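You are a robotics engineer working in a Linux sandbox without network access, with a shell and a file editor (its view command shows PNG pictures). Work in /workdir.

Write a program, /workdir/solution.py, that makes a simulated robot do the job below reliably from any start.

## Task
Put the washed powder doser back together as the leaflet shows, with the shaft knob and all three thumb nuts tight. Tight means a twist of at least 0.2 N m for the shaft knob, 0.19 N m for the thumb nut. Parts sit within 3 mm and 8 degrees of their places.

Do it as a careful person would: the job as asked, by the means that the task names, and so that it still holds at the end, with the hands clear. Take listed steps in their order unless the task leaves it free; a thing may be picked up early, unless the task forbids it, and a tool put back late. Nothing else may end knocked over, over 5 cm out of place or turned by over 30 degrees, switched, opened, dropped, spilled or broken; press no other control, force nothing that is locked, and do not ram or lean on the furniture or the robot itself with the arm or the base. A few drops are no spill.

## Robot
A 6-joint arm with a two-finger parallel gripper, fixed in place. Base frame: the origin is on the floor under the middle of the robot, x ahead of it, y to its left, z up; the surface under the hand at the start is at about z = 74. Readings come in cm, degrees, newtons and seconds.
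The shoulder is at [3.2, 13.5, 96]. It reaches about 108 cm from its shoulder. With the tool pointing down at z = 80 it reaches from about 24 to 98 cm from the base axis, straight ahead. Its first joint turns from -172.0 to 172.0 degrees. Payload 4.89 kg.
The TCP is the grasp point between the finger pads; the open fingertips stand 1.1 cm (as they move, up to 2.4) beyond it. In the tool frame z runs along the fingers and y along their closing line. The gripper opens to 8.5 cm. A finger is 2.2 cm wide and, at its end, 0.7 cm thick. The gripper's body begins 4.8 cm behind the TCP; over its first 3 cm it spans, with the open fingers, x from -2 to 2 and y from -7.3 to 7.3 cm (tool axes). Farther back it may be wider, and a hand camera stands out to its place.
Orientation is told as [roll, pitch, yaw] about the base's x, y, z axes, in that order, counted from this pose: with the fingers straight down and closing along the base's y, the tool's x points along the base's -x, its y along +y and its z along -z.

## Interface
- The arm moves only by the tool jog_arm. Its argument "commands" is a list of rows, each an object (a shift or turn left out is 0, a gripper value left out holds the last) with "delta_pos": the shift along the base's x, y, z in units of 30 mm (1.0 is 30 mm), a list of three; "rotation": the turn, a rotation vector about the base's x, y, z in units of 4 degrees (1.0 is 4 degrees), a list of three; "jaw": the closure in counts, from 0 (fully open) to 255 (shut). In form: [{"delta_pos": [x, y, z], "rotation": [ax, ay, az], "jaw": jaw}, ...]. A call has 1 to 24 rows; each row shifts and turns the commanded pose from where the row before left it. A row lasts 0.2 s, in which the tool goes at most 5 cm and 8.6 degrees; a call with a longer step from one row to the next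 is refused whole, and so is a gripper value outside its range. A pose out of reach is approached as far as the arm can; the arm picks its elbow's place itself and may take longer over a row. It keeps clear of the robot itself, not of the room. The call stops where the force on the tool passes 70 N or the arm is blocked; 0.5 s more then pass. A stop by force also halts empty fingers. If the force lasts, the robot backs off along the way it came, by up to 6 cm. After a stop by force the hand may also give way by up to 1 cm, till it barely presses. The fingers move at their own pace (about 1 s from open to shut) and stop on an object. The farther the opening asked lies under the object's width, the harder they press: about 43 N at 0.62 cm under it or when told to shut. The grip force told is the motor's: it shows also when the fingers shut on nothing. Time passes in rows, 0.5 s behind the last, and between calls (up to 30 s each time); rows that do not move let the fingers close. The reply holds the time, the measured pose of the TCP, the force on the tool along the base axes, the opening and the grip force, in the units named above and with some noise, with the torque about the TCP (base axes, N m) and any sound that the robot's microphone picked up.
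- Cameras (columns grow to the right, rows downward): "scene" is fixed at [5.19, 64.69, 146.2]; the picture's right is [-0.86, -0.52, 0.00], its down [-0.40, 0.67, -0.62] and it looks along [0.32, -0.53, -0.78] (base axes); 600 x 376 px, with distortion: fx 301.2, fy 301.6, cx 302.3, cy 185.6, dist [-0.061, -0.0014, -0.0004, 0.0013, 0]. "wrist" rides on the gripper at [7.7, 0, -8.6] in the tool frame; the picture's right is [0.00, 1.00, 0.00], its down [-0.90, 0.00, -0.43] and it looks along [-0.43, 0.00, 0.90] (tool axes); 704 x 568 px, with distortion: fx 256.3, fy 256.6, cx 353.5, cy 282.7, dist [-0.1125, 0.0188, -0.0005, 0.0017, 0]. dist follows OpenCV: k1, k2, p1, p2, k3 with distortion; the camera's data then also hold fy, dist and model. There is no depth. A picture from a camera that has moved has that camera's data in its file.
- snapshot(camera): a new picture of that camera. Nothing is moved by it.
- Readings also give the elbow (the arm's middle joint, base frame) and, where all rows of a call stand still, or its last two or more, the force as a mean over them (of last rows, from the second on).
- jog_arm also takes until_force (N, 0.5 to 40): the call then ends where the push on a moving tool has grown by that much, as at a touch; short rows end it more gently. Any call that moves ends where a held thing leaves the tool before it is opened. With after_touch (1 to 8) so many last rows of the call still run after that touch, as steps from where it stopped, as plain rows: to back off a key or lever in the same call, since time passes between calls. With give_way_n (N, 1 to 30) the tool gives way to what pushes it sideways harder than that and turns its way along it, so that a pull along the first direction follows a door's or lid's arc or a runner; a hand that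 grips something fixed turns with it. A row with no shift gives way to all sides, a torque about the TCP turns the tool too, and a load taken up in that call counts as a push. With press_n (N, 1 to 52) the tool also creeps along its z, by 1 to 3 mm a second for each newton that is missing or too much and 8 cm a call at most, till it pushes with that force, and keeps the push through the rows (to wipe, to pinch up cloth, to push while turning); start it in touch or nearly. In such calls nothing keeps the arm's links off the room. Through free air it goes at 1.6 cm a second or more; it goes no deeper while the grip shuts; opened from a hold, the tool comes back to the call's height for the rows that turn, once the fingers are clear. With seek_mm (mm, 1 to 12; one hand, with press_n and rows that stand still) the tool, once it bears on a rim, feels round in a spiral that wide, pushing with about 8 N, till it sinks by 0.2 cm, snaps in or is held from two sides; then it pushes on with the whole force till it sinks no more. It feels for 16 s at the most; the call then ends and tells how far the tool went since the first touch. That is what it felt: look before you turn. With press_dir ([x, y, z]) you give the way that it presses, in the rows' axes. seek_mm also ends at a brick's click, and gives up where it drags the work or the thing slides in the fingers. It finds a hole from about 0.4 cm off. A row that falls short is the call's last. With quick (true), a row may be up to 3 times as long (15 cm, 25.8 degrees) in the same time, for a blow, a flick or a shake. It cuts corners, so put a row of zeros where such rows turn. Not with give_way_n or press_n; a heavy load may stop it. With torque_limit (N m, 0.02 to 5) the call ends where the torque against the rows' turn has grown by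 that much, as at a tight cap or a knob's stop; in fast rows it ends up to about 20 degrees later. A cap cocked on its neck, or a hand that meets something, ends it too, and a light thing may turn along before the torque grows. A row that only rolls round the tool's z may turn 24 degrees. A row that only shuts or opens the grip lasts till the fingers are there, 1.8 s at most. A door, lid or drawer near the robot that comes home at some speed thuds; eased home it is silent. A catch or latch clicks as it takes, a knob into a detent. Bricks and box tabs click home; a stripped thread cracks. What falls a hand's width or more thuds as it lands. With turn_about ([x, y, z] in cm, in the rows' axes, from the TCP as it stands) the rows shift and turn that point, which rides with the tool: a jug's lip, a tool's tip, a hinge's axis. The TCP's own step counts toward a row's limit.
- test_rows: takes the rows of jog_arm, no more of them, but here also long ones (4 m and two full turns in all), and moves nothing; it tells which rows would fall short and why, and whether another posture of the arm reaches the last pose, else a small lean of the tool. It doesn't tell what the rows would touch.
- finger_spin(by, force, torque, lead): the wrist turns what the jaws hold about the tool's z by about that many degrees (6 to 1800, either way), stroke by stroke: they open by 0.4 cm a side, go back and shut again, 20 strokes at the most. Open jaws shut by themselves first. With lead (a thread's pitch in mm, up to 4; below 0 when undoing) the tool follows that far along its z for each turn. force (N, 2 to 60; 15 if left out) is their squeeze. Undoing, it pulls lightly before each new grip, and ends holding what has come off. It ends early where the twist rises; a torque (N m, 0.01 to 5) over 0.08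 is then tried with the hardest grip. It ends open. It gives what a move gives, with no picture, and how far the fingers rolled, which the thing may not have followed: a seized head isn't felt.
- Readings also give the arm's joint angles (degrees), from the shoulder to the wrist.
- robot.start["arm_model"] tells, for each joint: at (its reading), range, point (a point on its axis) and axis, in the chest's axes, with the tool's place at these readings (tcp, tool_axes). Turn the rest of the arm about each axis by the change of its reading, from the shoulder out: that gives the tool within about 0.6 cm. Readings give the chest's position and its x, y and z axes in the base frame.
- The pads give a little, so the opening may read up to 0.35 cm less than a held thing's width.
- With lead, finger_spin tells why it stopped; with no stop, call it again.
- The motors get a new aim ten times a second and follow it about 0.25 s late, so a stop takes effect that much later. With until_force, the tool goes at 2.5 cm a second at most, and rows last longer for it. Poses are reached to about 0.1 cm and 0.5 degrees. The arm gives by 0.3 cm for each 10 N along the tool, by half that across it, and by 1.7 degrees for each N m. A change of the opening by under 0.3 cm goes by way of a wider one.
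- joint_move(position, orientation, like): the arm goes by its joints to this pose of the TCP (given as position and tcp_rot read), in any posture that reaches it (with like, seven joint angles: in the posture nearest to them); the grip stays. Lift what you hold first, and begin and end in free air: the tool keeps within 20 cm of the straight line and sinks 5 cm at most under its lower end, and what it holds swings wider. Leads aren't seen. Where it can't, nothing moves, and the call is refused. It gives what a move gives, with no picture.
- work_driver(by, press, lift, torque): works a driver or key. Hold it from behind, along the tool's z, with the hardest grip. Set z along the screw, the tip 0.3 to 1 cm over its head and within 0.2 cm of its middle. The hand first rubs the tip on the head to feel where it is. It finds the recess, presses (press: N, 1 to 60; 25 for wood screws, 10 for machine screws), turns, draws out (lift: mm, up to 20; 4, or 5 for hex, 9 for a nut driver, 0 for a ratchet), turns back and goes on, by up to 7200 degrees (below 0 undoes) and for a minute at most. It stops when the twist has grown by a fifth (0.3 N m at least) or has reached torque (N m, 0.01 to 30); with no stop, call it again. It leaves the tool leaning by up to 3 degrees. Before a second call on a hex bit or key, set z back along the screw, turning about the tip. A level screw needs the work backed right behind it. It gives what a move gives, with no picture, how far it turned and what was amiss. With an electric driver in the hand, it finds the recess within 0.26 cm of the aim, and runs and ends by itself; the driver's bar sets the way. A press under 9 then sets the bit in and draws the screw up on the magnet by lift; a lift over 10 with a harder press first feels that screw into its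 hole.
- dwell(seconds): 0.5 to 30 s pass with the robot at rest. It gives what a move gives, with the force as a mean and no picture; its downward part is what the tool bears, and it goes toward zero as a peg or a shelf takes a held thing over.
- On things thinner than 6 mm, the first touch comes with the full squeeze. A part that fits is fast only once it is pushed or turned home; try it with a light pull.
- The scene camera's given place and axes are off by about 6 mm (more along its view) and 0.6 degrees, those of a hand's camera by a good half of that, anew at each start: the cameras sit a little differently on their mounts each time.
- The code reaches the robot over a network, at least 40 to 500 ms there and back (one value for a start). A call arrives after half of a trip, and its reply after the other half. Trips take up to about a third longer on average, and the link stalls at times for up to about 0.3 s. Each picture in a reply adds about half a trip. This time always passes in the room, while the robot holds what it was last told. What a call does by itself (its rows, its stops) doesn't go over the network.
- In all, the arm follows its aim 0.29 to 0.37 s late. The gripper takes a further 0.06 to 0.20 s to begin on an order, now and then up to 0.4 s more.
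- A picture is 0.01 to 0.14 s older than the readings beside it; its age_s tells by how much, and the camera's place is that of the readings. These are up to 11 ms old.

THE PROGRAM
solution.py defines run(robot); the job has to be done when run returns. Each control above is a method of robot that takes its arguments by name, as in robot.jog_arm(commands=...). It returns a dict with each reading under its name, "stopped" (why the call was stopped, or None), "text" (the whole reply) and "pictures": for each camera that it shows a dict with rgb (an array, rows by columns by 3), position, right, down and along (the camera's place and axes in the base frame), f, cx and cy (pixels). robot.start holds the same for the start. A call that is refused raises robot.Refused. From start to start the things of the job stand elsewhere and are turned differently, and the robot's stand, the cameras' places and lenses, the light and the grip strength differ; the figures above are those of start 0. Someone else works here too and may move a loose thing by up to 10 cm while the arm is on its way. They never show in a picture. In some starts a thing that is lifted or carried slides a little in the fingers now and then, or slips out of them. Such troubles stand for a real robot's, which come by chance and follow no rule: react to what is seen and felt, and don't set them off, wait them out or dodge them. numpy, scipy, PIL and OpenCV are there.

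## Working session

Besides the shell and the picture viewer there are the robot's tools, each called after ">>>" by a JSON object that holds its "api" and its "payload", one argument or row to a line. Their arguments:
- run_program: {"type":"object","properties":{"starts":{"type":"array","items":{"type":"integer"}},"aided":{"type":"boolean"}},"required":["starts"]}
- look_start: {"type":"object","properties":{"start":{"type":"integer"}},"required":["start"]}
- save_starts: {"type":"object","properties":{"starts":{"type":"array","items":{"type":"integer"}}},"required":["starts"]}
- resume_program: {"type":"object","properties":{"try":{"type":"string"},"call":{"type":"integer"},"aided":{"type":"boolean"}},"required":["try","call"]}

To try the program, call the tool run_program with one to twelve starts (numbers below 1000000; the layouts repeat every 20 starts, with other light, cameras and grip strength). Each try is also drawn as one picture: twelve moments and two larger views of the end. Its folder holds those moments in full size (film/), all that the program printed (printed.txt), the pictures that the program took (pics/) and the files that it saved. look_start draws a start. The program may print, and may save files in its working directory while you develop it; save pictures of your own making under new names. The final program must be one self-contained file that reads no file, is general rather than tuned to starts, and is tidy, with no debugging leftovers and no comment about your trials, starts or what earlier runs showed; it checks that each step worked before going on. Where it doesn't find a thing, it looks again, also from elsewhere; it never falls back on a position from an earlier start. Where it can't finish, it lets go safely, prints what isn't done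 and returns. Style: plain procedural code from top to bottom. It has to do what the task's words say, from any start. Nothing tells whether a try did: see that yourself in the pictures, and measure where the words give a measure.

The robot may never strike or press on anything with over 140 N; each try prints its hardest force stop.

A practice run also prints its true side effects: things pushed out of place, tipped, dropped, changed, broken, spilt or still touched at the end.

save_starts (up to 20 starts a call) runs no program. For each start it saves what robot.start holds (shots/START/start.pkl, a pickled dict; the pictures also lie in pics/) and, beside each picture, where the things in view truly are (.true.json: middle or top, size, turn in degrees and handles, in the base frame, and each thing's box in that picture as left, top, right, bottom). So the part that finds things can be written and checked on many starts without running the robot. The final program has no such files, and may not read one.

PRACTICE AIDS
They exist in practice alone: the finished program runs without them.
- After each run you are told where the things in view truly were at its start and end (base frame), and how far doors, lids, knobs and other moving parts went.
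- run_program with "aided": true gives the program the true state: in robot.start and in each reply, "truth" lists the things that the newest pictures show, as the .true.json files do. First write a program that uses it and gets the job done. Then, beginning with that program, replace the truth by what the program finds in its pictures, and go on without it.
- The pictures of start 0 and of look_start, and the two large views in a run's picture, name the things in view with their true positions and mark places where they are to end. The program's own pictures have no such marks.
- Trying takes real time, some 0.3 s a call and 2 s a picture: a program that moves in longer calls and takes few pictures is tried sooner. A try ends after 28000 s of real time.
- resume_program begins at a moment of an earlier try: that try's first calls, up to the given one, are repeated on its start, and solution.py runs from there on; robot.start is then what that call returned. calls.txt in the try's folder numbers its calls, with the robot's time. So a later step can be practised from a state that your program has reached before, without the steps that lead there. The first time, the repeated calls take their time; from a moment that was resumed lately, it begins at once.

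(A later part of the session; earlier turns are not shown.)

>>> {"api": "run_program", "payload": {
  "starts": [1,4,7,13],
  "aided": true
}}

```text
start 1: the program ran to its end; ended at 1009 s after 481 calls; force stops 0; side effects: none; picture: runs/014_start1/film.png
truly, at the start (base frame, cm): white dosing disc middle [61.9, -1.3, 75.3], turned -132.0 degrees; blue dosing disc middle [28.7, -36.6, 75.1], turned -128.0 degrees; dosing sleeve middle [68.0, -41.5, 76.3], turned -143.0 degrees; dosing sleeve middle [44.1, -23.0, 76.3], turned 143.0 degrees; dosing sleeve middle [49.6, -18.5, 76.3], turned 28.0 degrees; dosing sleeve middle [74.9, -10.2, 76.3], turned -116.0 degrees; dosing sleeve middle [68.1, -16.5, 76.3], turned 159.0 degrees; dosing sleeve middle [67.7, 13.8, 76.3], turned -173.0 degrees; spacer ring middle [74.0, -19.5, 74.6], turned -82.0 degrees; powder wiper middle [59.8, -50.0, 75.1], turned -178.0 degrees; hopper bridge middle [41.6, -13.6, 74.5], turned 44.0 degrees; steel hopper middle [33.6, -54.4, 80.2], turned -135.0 degrees; lump screen middle [25.1, -67.8, 75.5], turned 149.0 degrees; hopper lid middle [10.6, -49.0, 75.5], turned -159.0 degrees; shaft knob middle [87.6, -10.4, 75.1], turned 140.0 degrees; thumb nut middle [78.3, 10.7, 74.8], turned -157.0 degrees
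truly, at the end (base frame, cm): white dosing disc middle [59.4, -31.1, 79.9], turned -136.0 degrees; blue dosing disc middle [59.4, -31.1, 83.5], turned -75.0 degrees; dosing sleeve middle [62.8, -34.5, 80.9], turned -145.0 degrees; dosing sleeve middle [56.0, -27.7, 80.9], turned 161.0 degrees; dosing sleeve middle [64.0, -29.9, 80.9], turned -45.0 degrees; dosing sleeve middle [54.8, -32.3, 80.9], turned 138.0 degrees; dosing sleeve middle [60.7, -26.5, 80.9], turned 84.0 degrees; dosing sleeve middle [58.1, -35.7, 80.9], turned 127.0 degrees; powder wiper middle [59.8, -50.0, 75.1], turned -178.0 degrees; hopper bridge middle [41.6, -13.6, 74.5], turned 44.0 degrees; steel hopper middle [33.6, -54.4, 80.2], turned -135.0 degrees; lump screen middle [25.1, -67.8, 75.5], turned 149.0 degrees; hopper lid middle [10.6, -49.0, 75.5], turned -159.0 degrees; shaft knob middle [66.5, -3.3, 75.6], turned -116.0 degrees; thumb nut middle [78.3, 10.7, 74.8], turned -157.0 degrees; thumb nut middle [47.8, 0.7, 74.8], turned 37.0 degrees
knob: the arm was stopped in row 11: the held thing left the tool; the commanded pose is now the measured one
knob: it doesn't go onto its seat
knob: it doesn't go onto its seat
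knob: it doesn't go onto its seat
knob: it doesn't go onto its seat
knob: it doesn't go onto its seat
knob: the arm was stopped in row 24: the held thing left the tool; the commanded pose is now the measured one
Stopped: the knob couldn't be fitted. Not done: knob, wiper, nut, bridge, nut, nut, hopper, screen, lid.

start 4: the program ran to its end; ended at 1219 s after 654 calls; force stops 0; side effects: none; picture: runs/014_start4/film.png
truly, at the start (base frame, cm): white dosing disc middle [35.7, 39.1, 75.3], turned -68.0 degrees; blue dosing disc middle [35.4, -3.8, 75.1], turned 8.0 degrees; dosing sleeve middle [65.3, 53.1, 76.3], turned -155.0 degrees; dosing sleeve middle [65.0, 36.8, 76.3], turned -173.0 degrees; dosing sleeve middle [44.9, 54.3, 76.3], turned 68.0 degrees; dosing sleeve middle [64.7, 23.1, 76.3], turned 32.0 degrees; dosing sleeve middle [63.0, 46.8, 76.3], turned -168.0 degrees; dosing sleeve middle [54.1, 62.5, 76.3], turned -157.0 degrees; spacer ring middle [50.6, 42.3, 74.6], turned -14.0 degrees; powder wiper middle [31.5, -19.5, 75.1], turned -75.0 degrees; hopper bridge middle [36.1, 14.6, 74.5], turned 0.0 degrees; steel hopper middle [78.1, 1.0, 79.6], turned -81.0 degrees; lump screen middle [61.6, -35.8, 75.5], turned 0.0 degrees; hopper lid middle [33.6, -33.0, 75.5], turned -42.0 degrees; shaft knob middle [47.6, 60.0, 75.1], turned 170.0 degrees; thumb nut middle [34.2, 24.6, 74.8], turned -159.0 degrees
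truly, at the end (base frame, cm): white dosing disc middle [54.0, 15.0, 79.9], turned -92.0 degrees; blue dosing disc middle [54.0, 15.0, 83.5], turned 29.0 degrees; dosing sleeve middle [49.2, 15.2, 80.9], turned -156.0 degrees; dosing sleeve middle [56.5, 19.1, 80.9], turned -116.0 degrees; dosing sleeve middle [51.5, 10.9, 80.9], turned -54.0 degrees; dosing sleeve middle [51.8, 19.2, 80.9], turned 133.0 degrees; dosing sleeve middle [56.3, 10.7, 80.9], turned 127.0 degrees; powder wiper middle [50.0, 22.0, 84.5], turned -90.0 degrees; hopper bridge middle [58.8, 15.0, 85.7], turned 90.0 degrees; steel hopper middle [58.8, 15.0, 89.0], turned -66.0 degrees; hopper lid middle [58.7, 14.9, 95.5], turned 33.0 degrees; shaft knob middle [54.0, 15.0, 85.7], turned -67.0 degrees; thumb nut middle [58.8, 5.0, 87.0], turned -56.0 degrees; thumb nut middle [58.8, 25.0, 87.0], turned -65.0 degrees; thumb nut middle [50.0, 25.0, 86.5], turned 146.0 degrees; leaflet middle [80.3, 34.0, 87.3], turned -92.0 degrees
nut: the arm was stopped in row 10: the held thing left the tool; the commanded pose is now the measured one
The doser is assembled.

start 7: the program ran to its end; ended at 1299 s after 541 calls; force stops 0; side effects: none; picture: runs/014_start7/film.png
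truly, at the start (base frame, cm): white dosing disc middle [58.8, -7.4, 75.3], turned -145.0 degrees; blue dosing disc middle [18.4, -36.0, 75.1], turned -144.0 degrees; dosing sleeve middle [62.3, -20.9, 76.3], turned 139.0 degrees; dosing sleeve middle [71.8, 17.3, 76.3], turned 144.0 degrees; dosing sleeve middle [79.1, -3.8, 76.3], turned -156.0 degrees; dosing sleeve middle [68.9, -16.4, 76.3], turned 156.0 degrees; dosing sleeve middle [70.5, -25.1, 76.3], turned 99.0 degrees; dosing sleeve middle [56.9, 7.9, 76.3], turned 67.0 degrees; spacer ring middle [73.5, -0.2, 74.6], turned 156.0 degrees; powder wiper middle [45.5, -49.5, 75.1], turned 52.0 degrees; hopper bridge middle [43.6, -23.6, 74.5], turned -141.0 degrees; steel hopper middle [38.4, -62.4, 79.6], turned 131.0 degrees; lump screen middle [13.1, -54.6, 75.5], turned 116.0 degrees; hopper lid middle [25.9, -20.4, 75.5], turned -159.0 degrees; shaft knob middle [83.8, 2.5, 75.1], turned -97.0 degrees; thumb nut middle [43.9, -8.9, 74.8], turned 45.0 degrees
truly, at the end (base frame, cm): white dosing disc middle [52.3, -31.1, 79.9], turned 164.0 degrees; blue dosing disc middle [52.3, -31.1, 83.5], turned -76.0 degrees; dosing sleeve middle [47.6, -32.4, 80.9], turned 20.0 degrees; dosing sleeve middle [53.6, -26.6, 80.9], turned 144.0 degrees; dosing sleeve middle [56.9, -29.9, 80.9], turned 66.0 degrees; dosing sleeve middle [55.7, -34.5, 80.9], turned 85.0 degrees; dosing sleeve middle [48.9, -27.7, 80.9], turned 52.0 degrees; powder wiper middle [54.4, -23.4, 84.5], turned -135.0 degrees; hopper bridge middle [56.3, -34.3, 83.7], turned 24.0 degrees; steel hopper middle [38.4, -62.4, 79.6], turned 131.0 degrees; lump screen middle [13.1, -54.6, 75.5], turned 116.0 degrees; hopper lid middle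 [25.9, -20.4, 75.5], turned -159.0 degrees; shaft knob middle [52.3, -31.1, 85.7], turned -6.0 degrees; thumb nut middle [56.6, -21.2, 86.5], turned 162.0 degrees; thumb nut middle [64.8, 14.4, 74.8], turned -103.0 degrees; thumb nut middle [68.1, 5.7, 74.8], turned 6.0 degrees
nut: it isn't where it was
bridge: it slipped out of the fingers
bridge: it wasn't found
bridge: it wasn't found
bridge: it wasn't found
bridge: it wasn't found
bridge: it wasn't found
bridge: it wasn't found
Stopped: the bridge couldn't be fitted. Not done: bridge, nut, nut, hopper, screen, lid.

start 13: the program ran to its end; ended at 1401 s after 644 calls; force stops 0; side effects: none; picture: runs/014_start13/film.png
truly, at the start (base frame, cm): white dosing disc middle [60.5, 4.7, 75.3], turned -134.0 degrees; blue dosing disc middle [29.3, -27.1, 75.1], turned 136.0 degrees; dosing sleeve middle [82.3, -11.4, 76.3], turned -48.0 degrees; dosing sleeve middle [71.8, -15.2, 76.3], turned -48.0 degrees; dosing sleeve middle [82.3, 13.5, 76.3], turned 0.0 degrees; dosing sleeve middle [83.1, 0.5, 76.3], turned 82.0 degrees; dosing sleeve middle [69.1, -4.0, 76.3], turned -113.0 degrees; dosing sleeve middle [66.5, 15.2, 76.3], turned -67.0 degrees; spacer ring middle [87.4, 20.6, 74.6], turned -160.0 degrees; powder wiper middle [43.2, -32.8, 75.7], turned 41.0 degrees; hopper bridge middle [43.3, -10.3, 74.5], turned -111.0 degrees; steel hopper middle [38.8, -56.2, 80.2], turned -124.0 degrees; lump screen middle [48.6, -47.6, 75.5], turned 43.0 degrees; hopper lid middle [20.3, -48.2, 75.5], turned 137.0 degrees; shaft knob middle [89.6, -5.6, 75.1], turned 41.0 degrees; thumb nut middle [78.0, 16.4, 74.8], turned -132.0 degrees
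truly, at the end (base frame, cm): white dosing disc middle [59.4, -24.1, 79.9], turned -135.0 degrees; blue dosing disc middle [59.4, -24.1, 83.5], turned 165.0 degrees; dosing sleeve middle [60.7, -19.5, 80.9], turned -93.0 degrees; dosing sleeve middle [58.1, -28.7, 80.9], turned -61.0 degrees; dosing sleeve middle [56.1, -20.7, 80.9], turned 82.0 degrees; dosing sleeve middle [64.1, -22.8, 80.9], turned -53.0 degrees; dosing sleeve middle [54.8, -25.3, 80.9], turned 173.0 degrees; powder wiper middle [61.6, -16.4, 84.5], turned -134.0 degrees; hopper bridge middle [62.8, -27.5, 85.7], turned 45.0 degrees; steel hopper middle [62.8, -27.5, 89.0], turned -92.0 degrees; hopper lid middle [62.8, -27.5, 95.5], turned -178.0 degrees; shaft knob middle [59.4, -24.0, 85.7], turned 129.0 degrees; thumb nut middle [69.9, -20.4, 87.0], turned -35.0 degrees; thumb nut middle [55.7, -34.5, 87.0], turned -55.0 degrees; thumb nut middle [63.6, -14.1, 86.5], turned 44.0 degrees; wiper rest middle [40.3, -36.4, 74.8], turned -124.0 degrees
sleeve: it isn't where it was
The doser is assembled.
```

```bash
cd /workdir; grep -v steady runs/014_start4/log.txt | cut -c1-170 | sed -n 1,400p
```

```text
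[3 t8 p1] doser 0.73
[29 t53 p14] base [54.04 14.99 74.  ] -0.01 [ 0.222  0.243 -0.459  0.023 -0.076 -0.123] 0.85
[29 t53 p14] missed {}
[29 t53 p14] CHECKPOINT 0
[29 t53 p14] plan white disc 1.24
[29 t53 p14] take white disc [35.7 39.1 74. ] tilt 0 grip [0.   0.   3.59] 3.2 lean 0
[32 t87 p15] remeasure white disc [ 0.02 -0.    0.  ] [ 0.  0. -0.] 0.95
[34 t89 p16] remeasure white disc [0.01 0.02 0.  ] [ 0.  0. -0.] 0.97
[36 t92 p16] down [-0.02  0.11 -0.07] [ 0.7  0.  -0.2]
[38 t95 p16] shut 3.21 31.7 [-0.02  0.11 -0.05] [-1.4 -1.2  3.6]
[39 t95 p17] remeasure white disc [-0.03  0.07  0.  ] [0.  0.  0.1] 0.93
[39 t95 p17] grip [ 0.07 -0.   -0.07] [ 0.2 -0.   0.1]
[42 t102 p18] in hand [ 0.01 -0.01  0.01  0.   -0.42  0.31] 0.64 w 3.21 
[42 t102 p18] put white disc 0 0.5 [54.11 14.98 82.12]
[45 t111 p18] lowered True [-0.01  0.02  0.07] [ 0.4  0.3 -1.5] [-0.01, 0.0, -0.01]
[48 t115 p19] seated [ 0.06 -0.02 -0.  ] [0. 0. 0.] 0.92
[48 t115 p19] stack [ 0.05 -0.02  4.6 ] 0.01 0.9
[48 t115 p19] CHECKPOINT 1
[48 t115 p19] plan ring 0.95
[48 t115 p19] take ring [50.6 42.3 74. ] tilt 0 grip [0.   0.   2.54] 3.2 lean 0
[51 t129 p20] remeasure ring [ 0.01 -0.01  0.  ] [ 0.  0. -0.] 0.98
[53 t131 p21] remeasure ring [0.   0.01 0.  ] [ 0.  0. -0.] 1.0
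[55 t134 p21] down [0.08 0.02 0.13] [0.5 0.  0. ]
[57 t136 p21] shut 3.11 32.0 [0.08 0.02 0.14] [-0.7 -0.1  0.8]
[58 t136 p22] remeasure ring [ 0.04 -0.03  0.  ] [ 0.  0. -0.] 0.91
[58 t136 p22] grip [0.08 0.03 0.11] [ 0.  -0.1 -0.1]
[61 t144 p23] in hand [ 0.01  0.   -0.03  0.   -2.22 -0.  ] 0.85 w 3.11 
[61 t144 p23] put ring 0 0.31 [54.13 14.98 83.85]
[63 t150 p23] lowered True [0.02 0.02 0.02] [-0.8  1.2 -0.2] [0.0, 0.01, 0.01]
[66 t153 p24] seated [ 0.07 -0.02 -0.  ] [ 0.  0. -0.] 0.42
[66 t153 p24] stack [ 0.03 -0.02  4.6 ] -0.0 0.84
[66 t153 p24] CHECKPOINT 2
[66 t153 p24] plan sleeve 1.15
[66 t153 p24] take sleeve [64.7 23.1 74. ] tilt 0 grip [0.16 0.   5.82] 3.2 lean 12
[69 t163 p25] remeasure sleeve [-0.02 -0.    0.  ] [0. 0. 0.] 0.97
[71 t164 p26] remeasure sleeve [ 0.01 -0.    0.  ] [ 0.  0. -0.] 0.83
[73 t167 p26] down [0.   0.03 0.06] [ 0.8 -0.6 -0.6]
[75 t170 p26] shut 3.19 31.9 [0.   0.03 0.07] [0.3 0.1 0.5]
[76 t170 p27] remeasure sleeve [0.01 0.04 0.  ] [ 0.  0. -0.] 0.53
[76 t170 p27] grip [ 0.05 -0.03  0.06] [ 0.2  0.  -0.2]
[79 t177 p28] in hand [ 0.02  0.1  -0.05 -0.   -0.67  0.12] 0.42 w 3.19 
[79 t177 p28] put sleeve 0 0.5 [59.05 14.96 84.48]
[81 t180 p28] lowered True [ 0.04 -0.04  0.74] [-2.9  1.1 -0.7] [0.08, 0.14, 0.03]
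[82 t184 p28] pushed True [0.08 0.05 0.02] [-1.7 -0.6  0.1] [0.01, 0.05, -0.01]
[85 t187 p29] seated [0.1  0.01 0.02] [0. 0. 0.] 0.53
[85 t187 p29] stack [0.07 0.   4.6 ] 0.07 0.75
[85 t187 p29] CHECKPOINT 3
[85 t187 p29] plan sleeve 1.21
[85 t187 p29] take sleeve [65.  36.8 74. ] tilt 0 grip [0.   0.   5.64] 3.2 lean 0
[88 t194 p30] remeasure sleeve [-0.02  0.02  0.  ] [0. 0. 0.] 1.0
[90 t196 p31] remeasure sleeve [ 0.01 -0.01  0.  ] [ 0.  0. -0.] 0.88
[92 t199 p31] down [ 0.2  -0.03 -0.  ] [-0.5 -0.3 -0.1]
[94 t201 p31] shut 3.14 32.0 [ 0.2  -0.03  0.01] [ 0.2  0.  -0.1]
[95 t201 p32] remeasure sleeve [-0.   -0.13  0.  ] [0. 0. 0.] 0.69
[95 t201 p32] grip [ 0.24  0.07 -0.03] [ 0.2 -0.1 -0.2]
[98 t208 p33] in hand [-0.01  0.02 -0.03 -0.   -0.45  0.  ] 0.69 w 3.11 
[98 t208 p33] put sleeve 0 0.5 [56.5  19.39 84.22]
[100 t212 p33] lowered True [-0.02  0.04  0.04] [-1.3 -0.2  0.5] [-0.04, 0.0, -0.03]
[103 t216 p34] seated [ 0.04  0.02 -0.02] [ 0.  0. -0.] 0.85
[103 t216 p34] stack [0.04 0.03 4.6 ] 0.08 0.76
[103 t216 p34] CHECKPOINT 4
[103 t216 p34] plan sleeve 1.23
[103 t216 p34] take sleeve [63.1 46.8 74. ] tilt 0 grip [0.   0.   5.64] 3.2 lean 0
[106 t222 p35] remeasure sleeve [ 0.01 -0.02  0.  ] [ 0.  0. -0.] 1.0
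[108 t224 p36] remeasure sleeve [-0.01  0.02  0.  ] [ 0.  0. -0.] 0.94
[110 t227 p36] down [-0.17  0.01 -0.  ] [-0.2 -0.1  0.6]
[112 t229 p36] shut 3.13 31.2 [-0.17  0.01  0.02] [-0.3  0.5  0.4]
[113 t229 p37] remeasure sleeve [-0.05 -0.01  0.  ] [ 0.  0. -0.] 0.66
[113 t229 p37] grip [-0.09 -0.02  0.02] [-0.2 -0.   0.2]
[117 t238 p38] in hand [ 0.    0.04 -0.06 -0.   -0.4   0.  ] 0.64 w 3.13 
[117 t238 p38] put sleeve 0 0.5 [51.58 19.21 84.26]
[119 t242 p38] lowered True [0.12 0.03 0.03] [-0.1 -0.6 -0.2] [0.02, 0.0, 0.01]
[122 t245 p39] seated [ 0.16  0.03 -0.01] [0. 0. 0.] 0.88
[122 t245 p39] stack [0.05 0.01 4.6 ] -0.61 0.84
[122 t245 p39] CHECKPOINT 5
[122 t245 p39] plan sleeve 1.24
[122 t245 p39] take sleeve [65.3 53.1 74. ] tilt 0 grip [0.   0.   5.64] 3.2 lean 0
[125 t252 p40] remeasure sleeve [ 0.01 -0.02  0.  ] [ 0.  0. -0.] 0.98
[127 t253 p41] remeasure sleeve [-0.01  0.01  0.  ] [0. 0. 0.] 0.95
[129 t256 p41] down [-0.04 -0.09  0.08] [ 0. -1.  0.]
[131 t259 p41] shut 3.19 32.3 [-0.04 -0.09  0.1 ] [ 0.5  0.3 -0.3]
[132 t259 p42] remeasure sleeve [ 0.02 -0.09  0.  ] [ 0.  0. -0.] 0.69
[132 t259 p42] grip [-0.03  0.01  0.07] [-0.   0.1 -0. ]
[136 t269 p43] in hand [-0.01  0.03 -0.07  0.   -0.61 -0.  ] 0.65 w 3.19 
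[136 t269 p43] put sleeve 0 0.5 [49.22 15.05 84.31]
[138 t272 p43] lowered True [-0.01 -0.    0.78] [-0.6 -0.7 -1.2] [-0.04, 0.06, -0.01]
[139 t275 p43] pushed True [-0.03  0.12  0.04] [ 0.3 -0.3  0.4] [0.0, 0.0, -0.01]
[142 t279 p44] seated [0.04 0.1  0.03] [0. 0. 0.] 0.81
[142 t279 p44] stack [0.03 0.02 4.6 ] -1.43 0.79
[142 t279 p44] CHECKPOINT 6
[142 t279 p44] plan sleeve 1.21
[142 t279 p44] take sleeve [44.9 54.3 74. ] tilt 0 grip [0.   0.   5.64] 3.2 lean 0
[145 t285 p45] remeasure sleeve [ 0.01 -0.01  0.  ] [ 0.  0. -0.] 0.98
[147 t287 p46] remeasure sleeve [-0.01  0.01  0.  ] [ 0.  0. -0.] 0.92
[149 t290 p46] down [-0.01  0.01 -0.06] [ 0.6 -0.1  0.3]
[151 t292 p46] shut 3.16 31.9 [-0.01  0.01 -0.04] [-0.2  0.1  0.5]
[152 t292 p47] remeasure sleeve [-0.03  0.01  0.  ] [ 0.  0. -0.] 0.58
[152 t292 p47] grip [ 0.07 -0.01 -0.06] [ 0.1 -0.   0.1]
[156 t303 p48] in hand [-0.02 -0.03 -0.19  0.   -0.95 -0.  ] 0.63 w 3.16 
[156 t303 p48] put sleeve 0 0.5 [51.5  10.84 84.18]
[158 t306 p48] lowered True [-0.06  0.08  0.01] [-0.5 -0.2  0.5] [0.05, 0.01, 0.04]
[161 t310 p49] seated [-0.07  0.02  0.  ] [ 0.  0. -0.] 0.5
[161 t310 p49] stack [0.   0.02 4.6 ] -1.39 0.58
[161 t310 p49] CHECKPOINT 7
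[161 t310 p49] plan sleeve 1.08
[161 t310 p49] take sleeve [54.1 62.5 74. ] tilt 0 grip [0.11 0.11 5.82] 3.2 lean 12
[164 t319 p50] remeasure sleeve [0.01 0.   0.  ] [ 0.  0. -0.] 0.98
[166 t321 p51] remeasure sleeve [-0.01  0.    0.  ] [ 0.  0. -0.] 0.89
[168 t324 p51] down [-0.12  0.16  0.22] [-0.5  0.7 -0.3]
[170 t326 p51] shut 3.18 31.6 [-0.1   0.16  0.25] [0.4 0.9 1.1]
[171 t326 p52] remeasure sleeve [-0.22  0.13  0.  ] [0. 0. 0.] 0.42
[171 t326 p52] grip [0.14 0.03 0.24] [ 0.3  0.2 -0.1]
[175 t338 p53] in hand [ 0.03  0.07 -0.42 -0.   -1.39 -0.04] 0.42 w 3.18 SLID
[175 t338 p53] put sleeve 0 0.5 [56.54 10.56 84.66]
[177 t342 p53] lowered True [-0.06 -0.01  0.01] [-0.3  1.   0.4] [0.02, 0.02, 0.0]
[180 t345 p54] seated [-0.02 -0.08  0.09] [ 0.  0. -0.] 0.57
[180 t345 p54] stack [ 0.01 -0.02  4.6 ] -1.56 0.6
[180 t345 p54] CHECKPOINT 8
[180 t345 p54] plan blue disc 1.14
[180 t345 p54] take blue disc [35.4 -3.8 74. ] tilt 0 grip [ 0.15 -0.04  3.52] 3.2 lean 12
[183 t352 p55] remeasure blue disc [-0.02 -0.02  0.  ] [ 0.   0.  -0.1] 0.91
[185 t353 p56] remeasure blue disc [0.02 0.   0.  ] [ 0.  0. -0.] 0.93
[187 t356 p56] down [-0.01  0.04 -0.04] [0.5 0.  0.3]
[189 t359 p56] shut 3.2 32.0 [-0.01  0.04 -0.03] [-0.2  0.4  1.6]
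[190 t359 p57] remeasure blue disc [0.04 0.05 0.  ] [ 0.  0. -0.] 0.89
[190 t359 p57] grip [ 0.01 -0.03 -0.06] [ 0.3 -0.  -0.1]
[193 t366 p58] in hand [ 0.   -0.01  0.01  0.    0.22 -0.07] 0.87 w 3.2 
[193 t366 p58] put blue disc 0 0.49 [54.2  14.92 85.86]
[195 t372 p58] lowered True [-0.    0.03  0.01] [-0.1 -0.7  0.8] [-0.01, 0.04, 0.0]
[198 t376 p59] seated [0.02 0.   0.14] [0.   0.   0.55] 0.84
[198 t376 p59] CHECKPOINT 9
[198 t376 p59] plan knob 1.24
[198 t376 p59] take knob [47.7 60.  74. ] tilt 0 grip [0.   0.   3.22] 3.4 lean 0
[201 t381 p60] remeasure knob [ 0.04 -0.02  0.  ] [ 0.   0.  -0.5] 0.94
[203 t383 p61] remeasure knob [-0.02  0.    0.  ] [0.  0.  0.9] 0.85
[205 t386 p61] down [-0.02 -0.03 -0.03] [ 0.4 -0.3 -0.5]
[207 t389 p61] shut 3.32 31.4 [-0.01 -0.03 -0.  ] [ 0.3 -2.   0.8]
[208 t389 p62] remeasure knob [-0.01 -0.02  0.  ] [ 0.   0.  -0.3] 0.86
[208 t389 p62] grip [ 0.02 -0.02 -0.01] [0.  0.1 0.3]
[212 t399 p63] in hand [ 0.05 -0.   -0.09  0.   -0.22 -0.09] 0.97 w 3.32 
[212 t399 p63] put knob 0 0.5 [54.03 15.01 87.82]
[214 t402 p63] touch True [-0.06 -0.01  0.75]
[217 t412 p63] first turn None 300 [ 0.4 -0.1 -0.2] [-0.04, -0.03, 0.03] 3.32
[222 t426 p63] stroke False 616 0.5 [-6.7  0.   0.1] [-0.07, -0.04, 0.06] 3.32 31.9
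[226 t438 p63] stroke False 932 0.39 [-3.4  0.6  0.7] [-0.03, -0.01, 0.03] 3.34 31.9
[230 t450 p63] stroke False 1248 0.28 [-0.8  4.7 -0.3] [-0.1, -0.06, 0.01] 3.39 31.5
[234 t462 p63] stroke False 1564 0.17 [-0.5  0.8  0.1] [0.01, 0.01, -0.02] 3.36 32.5
[238 t474 p63] stroke False 1880 0.06 [-2.9  2.2  0. ] [-0.03, 0.01, 0.0] 3.3 32.0
[242 t486 p63] stroke True 2172 0 [1.1 0.4 0.3] [-0.07, 0.01, -0.26] 3.23 31.6
[246 t487 p63] step 0.32 0.14 3.23 -134 
[250 t492 p63] step 0.25 0.205 3.23 -137 
[254 t496 p63] step 0.5 0.265 3.23 -140 
[258 t501 p63] step 0.55 0.397 3.23 -143 
[260 t507 p63] screwed knob 0.397 2172
[261 t507 p64] seated [-0.27  0.05  0.07] [0.   0.   0.04] 0.36
[261 t507 p64] CHECKPOINT 10
[261 t507 p64] plan wiper 1.1
[261 t507 p64] take wiper [ 31.6 -19.6  75. ] tilt 13 grip [-0.83  0.    2.84] 2.2 lean 2
[269 t525 p67] remeasure wiper [0.01 0.02 0.05] [-0.   0.3 -0.2] 0.91
[271 t527 p68] remeasure wiper [-0.   -0.02  0.  ] [ 0.   0.8 -0.2] 0.85
[273 t530 p68] down [ 0.07  0.07 -0.04] [ 0.1  0.2 -1.1]
[275 t532 p68] shut 2.2 31.7 [ 0.06  0.07 -0.04] [ 0.1 -1.  -0.1]
[276 t532 p69] grip [-0.02  0.12 -0.03] [0.3 0.1 0.2]
[280 t542 p70] in hand [-0.08  0.12  0.07 -0.   -0.02  0.46] 0.77 w 2.2 
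[280 t542 p70] put wiper 0 0.45 [50.03 22.84 87.38]
[282 t546 p70] lowered True [-0.05  0.02  0.74] [-1.2 -0.8 -0.4] [0.0, 0.04, 0.01]
[283 t549 p70] pushed True [-0.04 -0.03 -0.05] [-0.4  0.3  1. ] [-0.03, 0.03, 0.07]
[286 t553 p71] seated [ 0.04 -0.09 -0.24] [0.   0.   0.32] 0.83
[286 t553 p71] CHECKPOINT 11
[286 t553 p71] plan nut 1.19
[286 t553 p71] take nut [51.6 34.3 74. ] tilt 0 grip [0.   0.   2.85] 2.4 lean 0
[289 t560 p72] remeasure nut [ 0.03 -0.01  0.  ] [ 0.  0. -0.] 0.86
[291 t561 p73] remeasure nut [-0.03 -0.01  0.  ] [ 0.  0. -0.] 0.9
[293 t564 p73] down [-0.11  0.1  -0.11] [ 0.4  0.1 -0.3]
[295 t567 p73] shut 2.36 32.0 [-0.11  0.1  -0.11] [0.  0.1 0.4]
[296 t567 p74] remeasure nut [-0.04  0.09  0.  ] [ 0.  0. -0.] 1.0
[296 t567 p74] grip [-0.02 -0.01 -0.12] [-0.1  0.1 -0.1]
[298 t572 p74] HITCH nut the arm was stopped in row 10: the held thing left the tool; the commanded pose is now the measured one [51.4 33.2 91.4] 0.0
[305 t586 p77] missed {}
[305 t586 p77] plan nut 1.19
[305 t586 p77] take nut [59.4 33.8 74. ] tilt 0 grip [0.   0.   2.85] 2.4 lean 0
[308 t595 p78] remeasure nut [-0.01  0.    0.  ] [ 0.  0. -0.] 0.9
[310 t596 p79] remeasure nut [0.01 0.   0.  ] [ 0.  0. -0.] 0.97
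[312 t600 p79] down [ 0.03 -0.01  0.1 ] [ 0.   0.5 -1.6]
[314 t602 p79] shut 2.45 31.8 [ 0.02 -0.02  0.11] [ 0.3  0.5 -0.2]
[315 t602 p80] remeasure nut [ 0.   -0.05  0.  ] [ 0.  0. -0.] 1.0
[315 t602 p80] grip [ 0.07 -0.    0.11] [ 0.2 -0.1  0.3]
[319 t612 p81] in hand [ 0.06  0.   -0.09  0.   -0.39 -0.  ] 0.94 w 2.45 
[319 t612 p81] put nut 0 0.5 [49.98 25.01 88.66]
[321 t615 p81] touch True [-0.05 -0.    0.81]
[324 t626 p81] first turn None 300 [ 2.2 -2.  -0.3] [-0.02, 0.0, 0.03] 2.41
[329 t638 p81] stroke False 616 0.55 [ 2.   3.8 -0.7] [-0.01, -0.03, 0.03] 2.39 31.7
[333 t650 p81] stroke False 932 0.44 [-0.8  4.2  0. ] [-0.02, -0.01, 0.01] 2.41 31.7
[337 t662 p81] stroke False 1248 0.33 [-2.7  1.8 -0.4] [-0.03, -0.03, 0.0] 2.46 31.3
[341 t675 p81] stroke False 1564 0.22 [-0.1  0.4 -3.8] [0.03, -0.03, -0.06] 2.48 31.9
[345 t688 p81] stroke False 1880 0.11 [ 4.1  3.3 -0.1] [0.1, -0.05, 0.01] 2.41 31.8
[349 t700 p81] stroke False 2196 0.0 [4.6 1.9 0.4] [-0.01, -0.08, 0.02] 2.39 31.8
[353 t708 p81] stroke True 2204 0.0 [ 2.  -0.8  0.1] [0.02, 0.02, -0.02] 2.44 32.4
[354 t709 p81] step 0.08 0.08 2.44 150 
[355 t710 p81] step 0.04 0.08 2.44 147 
[356 t711 p81] step 0.01 0.08 2.44 144 
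[357 t712 p81] step 0.02 0.08 2.44 141 
[358 t713 p81] step 0.01 0.08 2.44 138 
[359 t714 p81] step 0.0 0.08 2.4 135 
[363 t715 p81] step 0.13 0.11 2.4 132 
[367 t720 p81] step 0.31 0.25 2.4 129 
[371 t724 p81] step 0.44 0.395 2.44 126 
[373 t731 p81] screwed nut 0.395 2204
[374 t731 p82] seated [ 0.   -0.01  0.08] [ 0.  0. -0.] 0.97
[374 t731 p82] CHECKPOINT 12
[374 t731 p82] plan bridge 1.21
[374 t731 p82] take bridge [36.1 14.6 74. ] tilt 0 grip [ 0.   -1.72  2.63] 0.96 lean 0
[377 t738 p83] remeasure bridge [0.03 0.01 0.  ] [ 0.  0. -0.] 1.0
[379 t740 p84] remeasure bridge [0.02 0.01 0.  ] [0. 0. 0.] 0.91
[381 t743 p84] down [ 0.08 -0.07  0.08] [0.  0.3 0.4]
[383 t745 p84] shut 0.97 32.2 [ 0.07 -0.07  0.08] [-0.1  0.2  0. ]
[384 t745 p85] remeasure bridge [ 0.07 -0.04  0.  ] [ 0.   0.  -1.6] 0.78
[384 t745 p85] grip [ 0.07 -0.04  0.05] [0.2 0.1 1.6]
[384 t745 p85] way out [-3.  0.  0.]
[389 t755 p86] in hand [ 0.03  0.02 -0.02  0.   -0.6  -0.  ] 0.66 w 0.97 
[389 t755 p86] put bridge 0 0.5 [60.61 15.06 87.88]
[391 t760 p86] lowered True [ 0.03 -0.03  0.02] [-0.5  0.2 -1.7] [0.02, -0.02, -0.06]
[394 t763 p87] seated [ 0.04 -0.01 -0.02] [ 0.    0.   -0.09] 0.91
[394 t763 p87] CHECKPOINT 13
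[394 t763 p87] plan nut 1.19
[394 t763 p87] take nut [51.4 34.4 74. ] tilt 0 grip [0.   0.   2.85] 2.4 lean 0
[397 t768 p88] remeasure nut [0.02 0.01 0.  ] [ 0.  0. -0.] 0.9
[399 t770 p89] remeasure nut [-0.01 -0.01  0.  ] [ 0.  0. -0.] 0.97
[401 t773 p89] down [ 0.03 -0.12 -0.04] [0.3 0.4 0.8]
[403 t775 p89] shut 2.35 31.9 [ 0.02 -0.12 -0.03] [-0.7  0.3  0.1]
[404 t775 p90] remeasure nut [ 0.07 -0.1   0.  ] [ 0.  0. -0.] 1.0
[404 t775 p90] grip [-0.02 -0.03 -0.06] [ 0.3 -0.1 -0. ]
[408 t784 p91] in hand [ 0.03  0.02 -0.04 -0.   -0.2  -0.  ] 1.0 w 2.35 
[408 t784 p91] put nut 0 0.38 [58.88 24.99 88.99]
[410 t787 p91] touch True [0.18 0.01 1.  ]
[413 t798 p91] first turn None 300 [-2.4  1.6 -4.9] [0.02, -0.03, 0.03] 2.35
[418 t811 p91] stroke False 616 0.69 [0.  2.9 0.5] [-0.04, -0.06, 0.04] 2.49 32.2
[422 t823 p91] stroke False 932 0.58 [-2.3  1.  -0.9] [0.04, -0.01, 0.02] 2.49 32.0
[426 t835 p91] stroke False 1248 0.47 [-2.5  1.2 -0.7] [0.11, 0.14, 0.03] 2.34 31.0
[430 t847 p91] stroke False 1564 0.36 [-4.   1.2  0.4] [0.11, 0.11, 0.03] 2.43 31.7
[434 t859 p91] stroke False 1880 0.25 [ 1.6  1.9 -0.5] [-0.02, -0.02, -0.01] 2.47 32.0
[438 t871 p91] stroke False 2196 0.14 [1.1 3.4 0.1] [0.14, -0.01, -0.01] 2.46 31.6
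[442 t880 p91] stroke True 2273 0.12 [ 0.  -0.6  0.7] [-0.03, 0.01, -0.13] 2.36 32.1
[446 t881 p91] step 0.15 0.095 2.36 81 
[450 t885 p91] step 0.14 0.095 2.36 78 
[454 t890 p91] step 0.18 0.125 2.41 75 
[458 t894 p91] step 0.27 0.185 2.41 72 
[459 t899 p91] step 0.13 0.185 2.41 69 
[463 t900 p91] step 0.33 0.215 2.41 66 
[467 t905 p91] step 0.31 0.215 2.44 63 
[471 t909 p91] step 0.34 0.215 2.44 60 
[475 t913 p91] step 0.26 0.215 2.47 57 
[479 t918 p91] step 0.26 0.215 2.47 54 
[480 t922 p91] step 0.21 0.215 2.47 51 
[481 t923 p91] step 0.21 0.215 2.47 48 
[482 t924 p91] step 0.16 0.215 2.47 45 
[483 t926 p91] step 0.13 0.215 2.47 42 
[484 t927 p91] step 0.07 0.215 2.41 39 
[485 t929 p91] step -0.04 0.215 2.41 36 
[486 t930 p91] step 0.15 0.215 2.4 33 
[490 t931 p91] step 0.3 0.215 2.4 30 
[494 t935 p91] step 0.41 0.223 2.4 27 
[496 t942 p91] screwed nut 0.223 2273
[497 t942 p92] seated [0.02 0.   0.04] [ 0.  0. -0.] 0.86
[497 t942 p92] CHECKPOINT 14
[497 t942 p92] plan nut 1.2
[497 t942 p92] take nut [34.2 24.6 74. ] tilt 0 grip [0.   0.   2.85] 2.4 lean 0
[500 t947 p93] remeasure nut [0.03 0.   0.  ] [ 0.  0. -0.] 0.69
[502 t949 p94] remeasure nut [-0.01  0.03  0.  ] [ 0.  0. -0.] 1.0
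[504 t952 p94] down [-0.01  0.01  0.28] [-0.1  0.4  0. ]
[506 t955 p94] shut 2.43 31.4 [-0.01  0.01  0.28] [ 0.3 -0.6  0.7]
[507 t955 p95] remeasure nut [0.03 0.   0.  ] [ 0.  0. -0.] 1.0
[507 t955 p95] grip [0.01 0.01 0.27] [-0.1 -0.1  0.5]
[511 t964 p96] in hand [ 0.01  0.   -0.03  0.   -0.2   0.  ] 1.0 w 2.43 
[511 t964 p96] put nut 0 0.5 [58.82  4.99 89.32]
[513 t967 p96] touch True [ 0.09 -0.03  0.83]
[516 t978 p96] first turn None 300 [ 3.8  4.2 -3.9] [0.05, -0.06, 0.04] 2.41
[521 t991 p96] stroke False 616 0.57 [ 2.9  2.1 -0.3] [0.12, -0.11, 0.01] 2.5 31.3
[525 t1003 p96] stroke False 932 0.46 [ 4.3  0.1 -0.5] [0.13, -0.07, 0.03] 2.42 31.8
[529 t1016 p96] stroke False 1248 0.35 [2.6 2.7 0.3] [-0.02, -0.06, 0.04] 2.43 31.7
[533 t1028 p96] stroke False 1564 0.24 [ 2.   3.1 -0.4] [-0.08, -0.03, -0.01] 2.48 31.4
[537 t1040 p96] stroke False 1880 0.13 [-0.3 -0.5 -5.7] [0.02, 0.02, -0.02] 2.47 32.2
[541 t1053 p96] stroke True 2179 0.03 [ 0.4 -0.4  0.1] [-0.01, 0.03, -0.11] 2.37 31.6
[545 t1054 p96] step 0.15 0.055 2.37 -141 
[549 t1059 p96] step 0.11 0.085 2.37 -144 
[553 t1063 p96] step 0.21 0.123 2.37 -147 
[557 t1068 p96] step 0.24 0.133 2.4 -150 
[561 t1072 p96] step 0.27 0.157 2.4 -153 
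[565 t1076 p96] step 0.27 0.207 2.4 -156 
[572 t1087 p96] step 0.31 0.207 2.48 157 
[576 t1092 p96] step 0.21 0.207 2.48 154 
[577 t1096 p96] step 0.16 0.207 2.48 151 
[578 t1097 p96] step 0.11 0.207 2.48 148 
[579 t1098 p96] step 0.09 0.207 2.48 145 
[580 t1099 p96] step 0.11 0.207 2.44 142 
[581 t1100 p96] step 0.04 0.207 2.44 139 
[582 t1102 p96] step 0.06 0.207 2.4 136 
[586 t1103 p96] step 0.22 0.207 2.37 133 
[590 t1107 p96] step 0.32 0.225 2.41 130 
[594 t1111 p96] step 0.36 0.225 2.47 127 
[596 t1118 p96] screwed nut 0.225 2179
[597 t1118 p97] seated [0.02 0.01 0.03] [ 0.  0. -0.] 0.93
[597 t1118 p97] CHECKPOINT 15
[597 t1118 p97] plan hopper 1.25
[597 t1118 p97] take hopper [78.2  1.  74. ] tilt 0 grip [-1.13 -4.23 11.22] 0.45 lean 0
[600 t1126 p98] remeasure hopper [-0.05  0.01  0.05] [0. 0. 0.] 0.97
[602 t1127 p99] remeasure hopper [-0.    0.01  0.  ] [0. 0. 0.] 0.9
[604 t1131 p99] down [0.02 0.09 0.14] [-0.2 -1.1  0.4]
[606 t1133 p99] shut 0.43 29.5 [0.01 0.08 0.14] [ 0.2 -0.2 -0.1]
[607 t1133 p100] remeasure hopper [ 0.08  0.11 -0.06] [0. 0. 0.] 0.84
[607 t1133 p100] grip [-0.05 -0.04  0.17] [-0.   0.   0.2]
[610 t1140 p101] in hand [ 0.04 -0.    0.01  0.    0.21  0.  ] 0.77 w 0.43 
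[610 t1140 p101] put hopper 0 0.5 [58.81 10.56 94.79]
[612 t1146 p101] lowered True [-0.07  0.   -0.02] [ 2.1 -1.2 -0.8] [-0.1, -0.11, -0.03]
[615 t1150 p102] seated [-0.02 -0.04  0.04] [ 0.  0. -0.] 0.77
[615 t1150 p102] CHECKPOINT 16
[615 t1150 p102] plan screen 1.25
[615 t1150 p102] take screen [ 61.6 -35.8  74. ] tilt 0 grip [ 0.   -0.    3.73] 1.36 lean 0
[618 t1157 p103] remeasure screen [-0.01  0.02  0.  ] [ 0.  0. -0.] 1.0
[620 t1158 p104] remeasure screen [0.01 0.   0.  ] [ 0.  0. -0.] 1.0
[622 t1162 p104] down [-0.02 -0.01 -0.13] [0.8 0.3 0.2]
[624 t1164 p104] shut 1.4 32.2 [-0.03 -0.01 -0.12] [-0.6 -0.4  0.7]
[625 t1164 p105] remeasure screen [ 0.01 -0.04  0.  ] [ 0.  0. -0.] 0.92
[625 t1164 p105] grip [-0.01  0.01 -0.12] [0.2 0.1 0. ]
[629 t1175 p106] in hand [ 0.09  0.01  0.05  0.    2.67 -0.01] 0.76 w 1.4 
[629 t1175 p106] put screen 0 0.5 [58.83 14.99 94.31]
[631 t1180 p106] lowered True [-0.07  0.03  0.  ] [ 0.7  0.4 -0.3] [0.0, 0.02, 0.04]
[634 t1184 p107] seated [-0.05 -0.02  0.04] [ 0.  0. -0.] 0.4
[634 t1184 p107] CHECKPOINT 17
[634 t1184 p107] plan lid 1.25
[634 t1184 p107] take lid [ 33.6 -33.   74. ] tilt 0 grip [ 0.   -0.    3.76] 2.1 lean 0
[637 t1191 p108] remeasure lid [-0.03 -0.01  0.  ] [ 0.  0. -0.] 1.0
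[639 t1193 p109] remeasure lid [ 0.03 -0.01  0.  ] [ 0.  0. -0.] 1.0
[641 t1196 p109] down [-0.02 -0.03 -0.06] [ 0.6  0.1 -0.3]
[643 t1199 p109] shut 2.14 32.1 [-0.01 -0.03 -0.05] [-0.1  0.2  0.9]
[644 t1199 p110] remeasure lid [0.02 0.01 0.  ] [ 0.  0. -0.] 0.95
[644 t1199 p110] grip [ 0.01 -0.06 -0.12] [-0.  -0.1  0.4]
[648 t1210 p111] in hand [ 0.01 -0.01  0.02 -0.    0.09 -0.  ] 1.0 w 2.14 
[648 t1210 p111] put lid 0 0.5 [58.9  14.98 97.65]
[650 t1213 p111] lowered True [-0.08 -0.05  0.05] [ 0.1 -0.4  0.7] [0.0, -0.01, -0.05]
[653 t1217 p112] seated [-0.02 -0.06 -0.01] [ 0.  0. -0.] 1.0
[653 t1217 p112] CHECKPOINT 18
```

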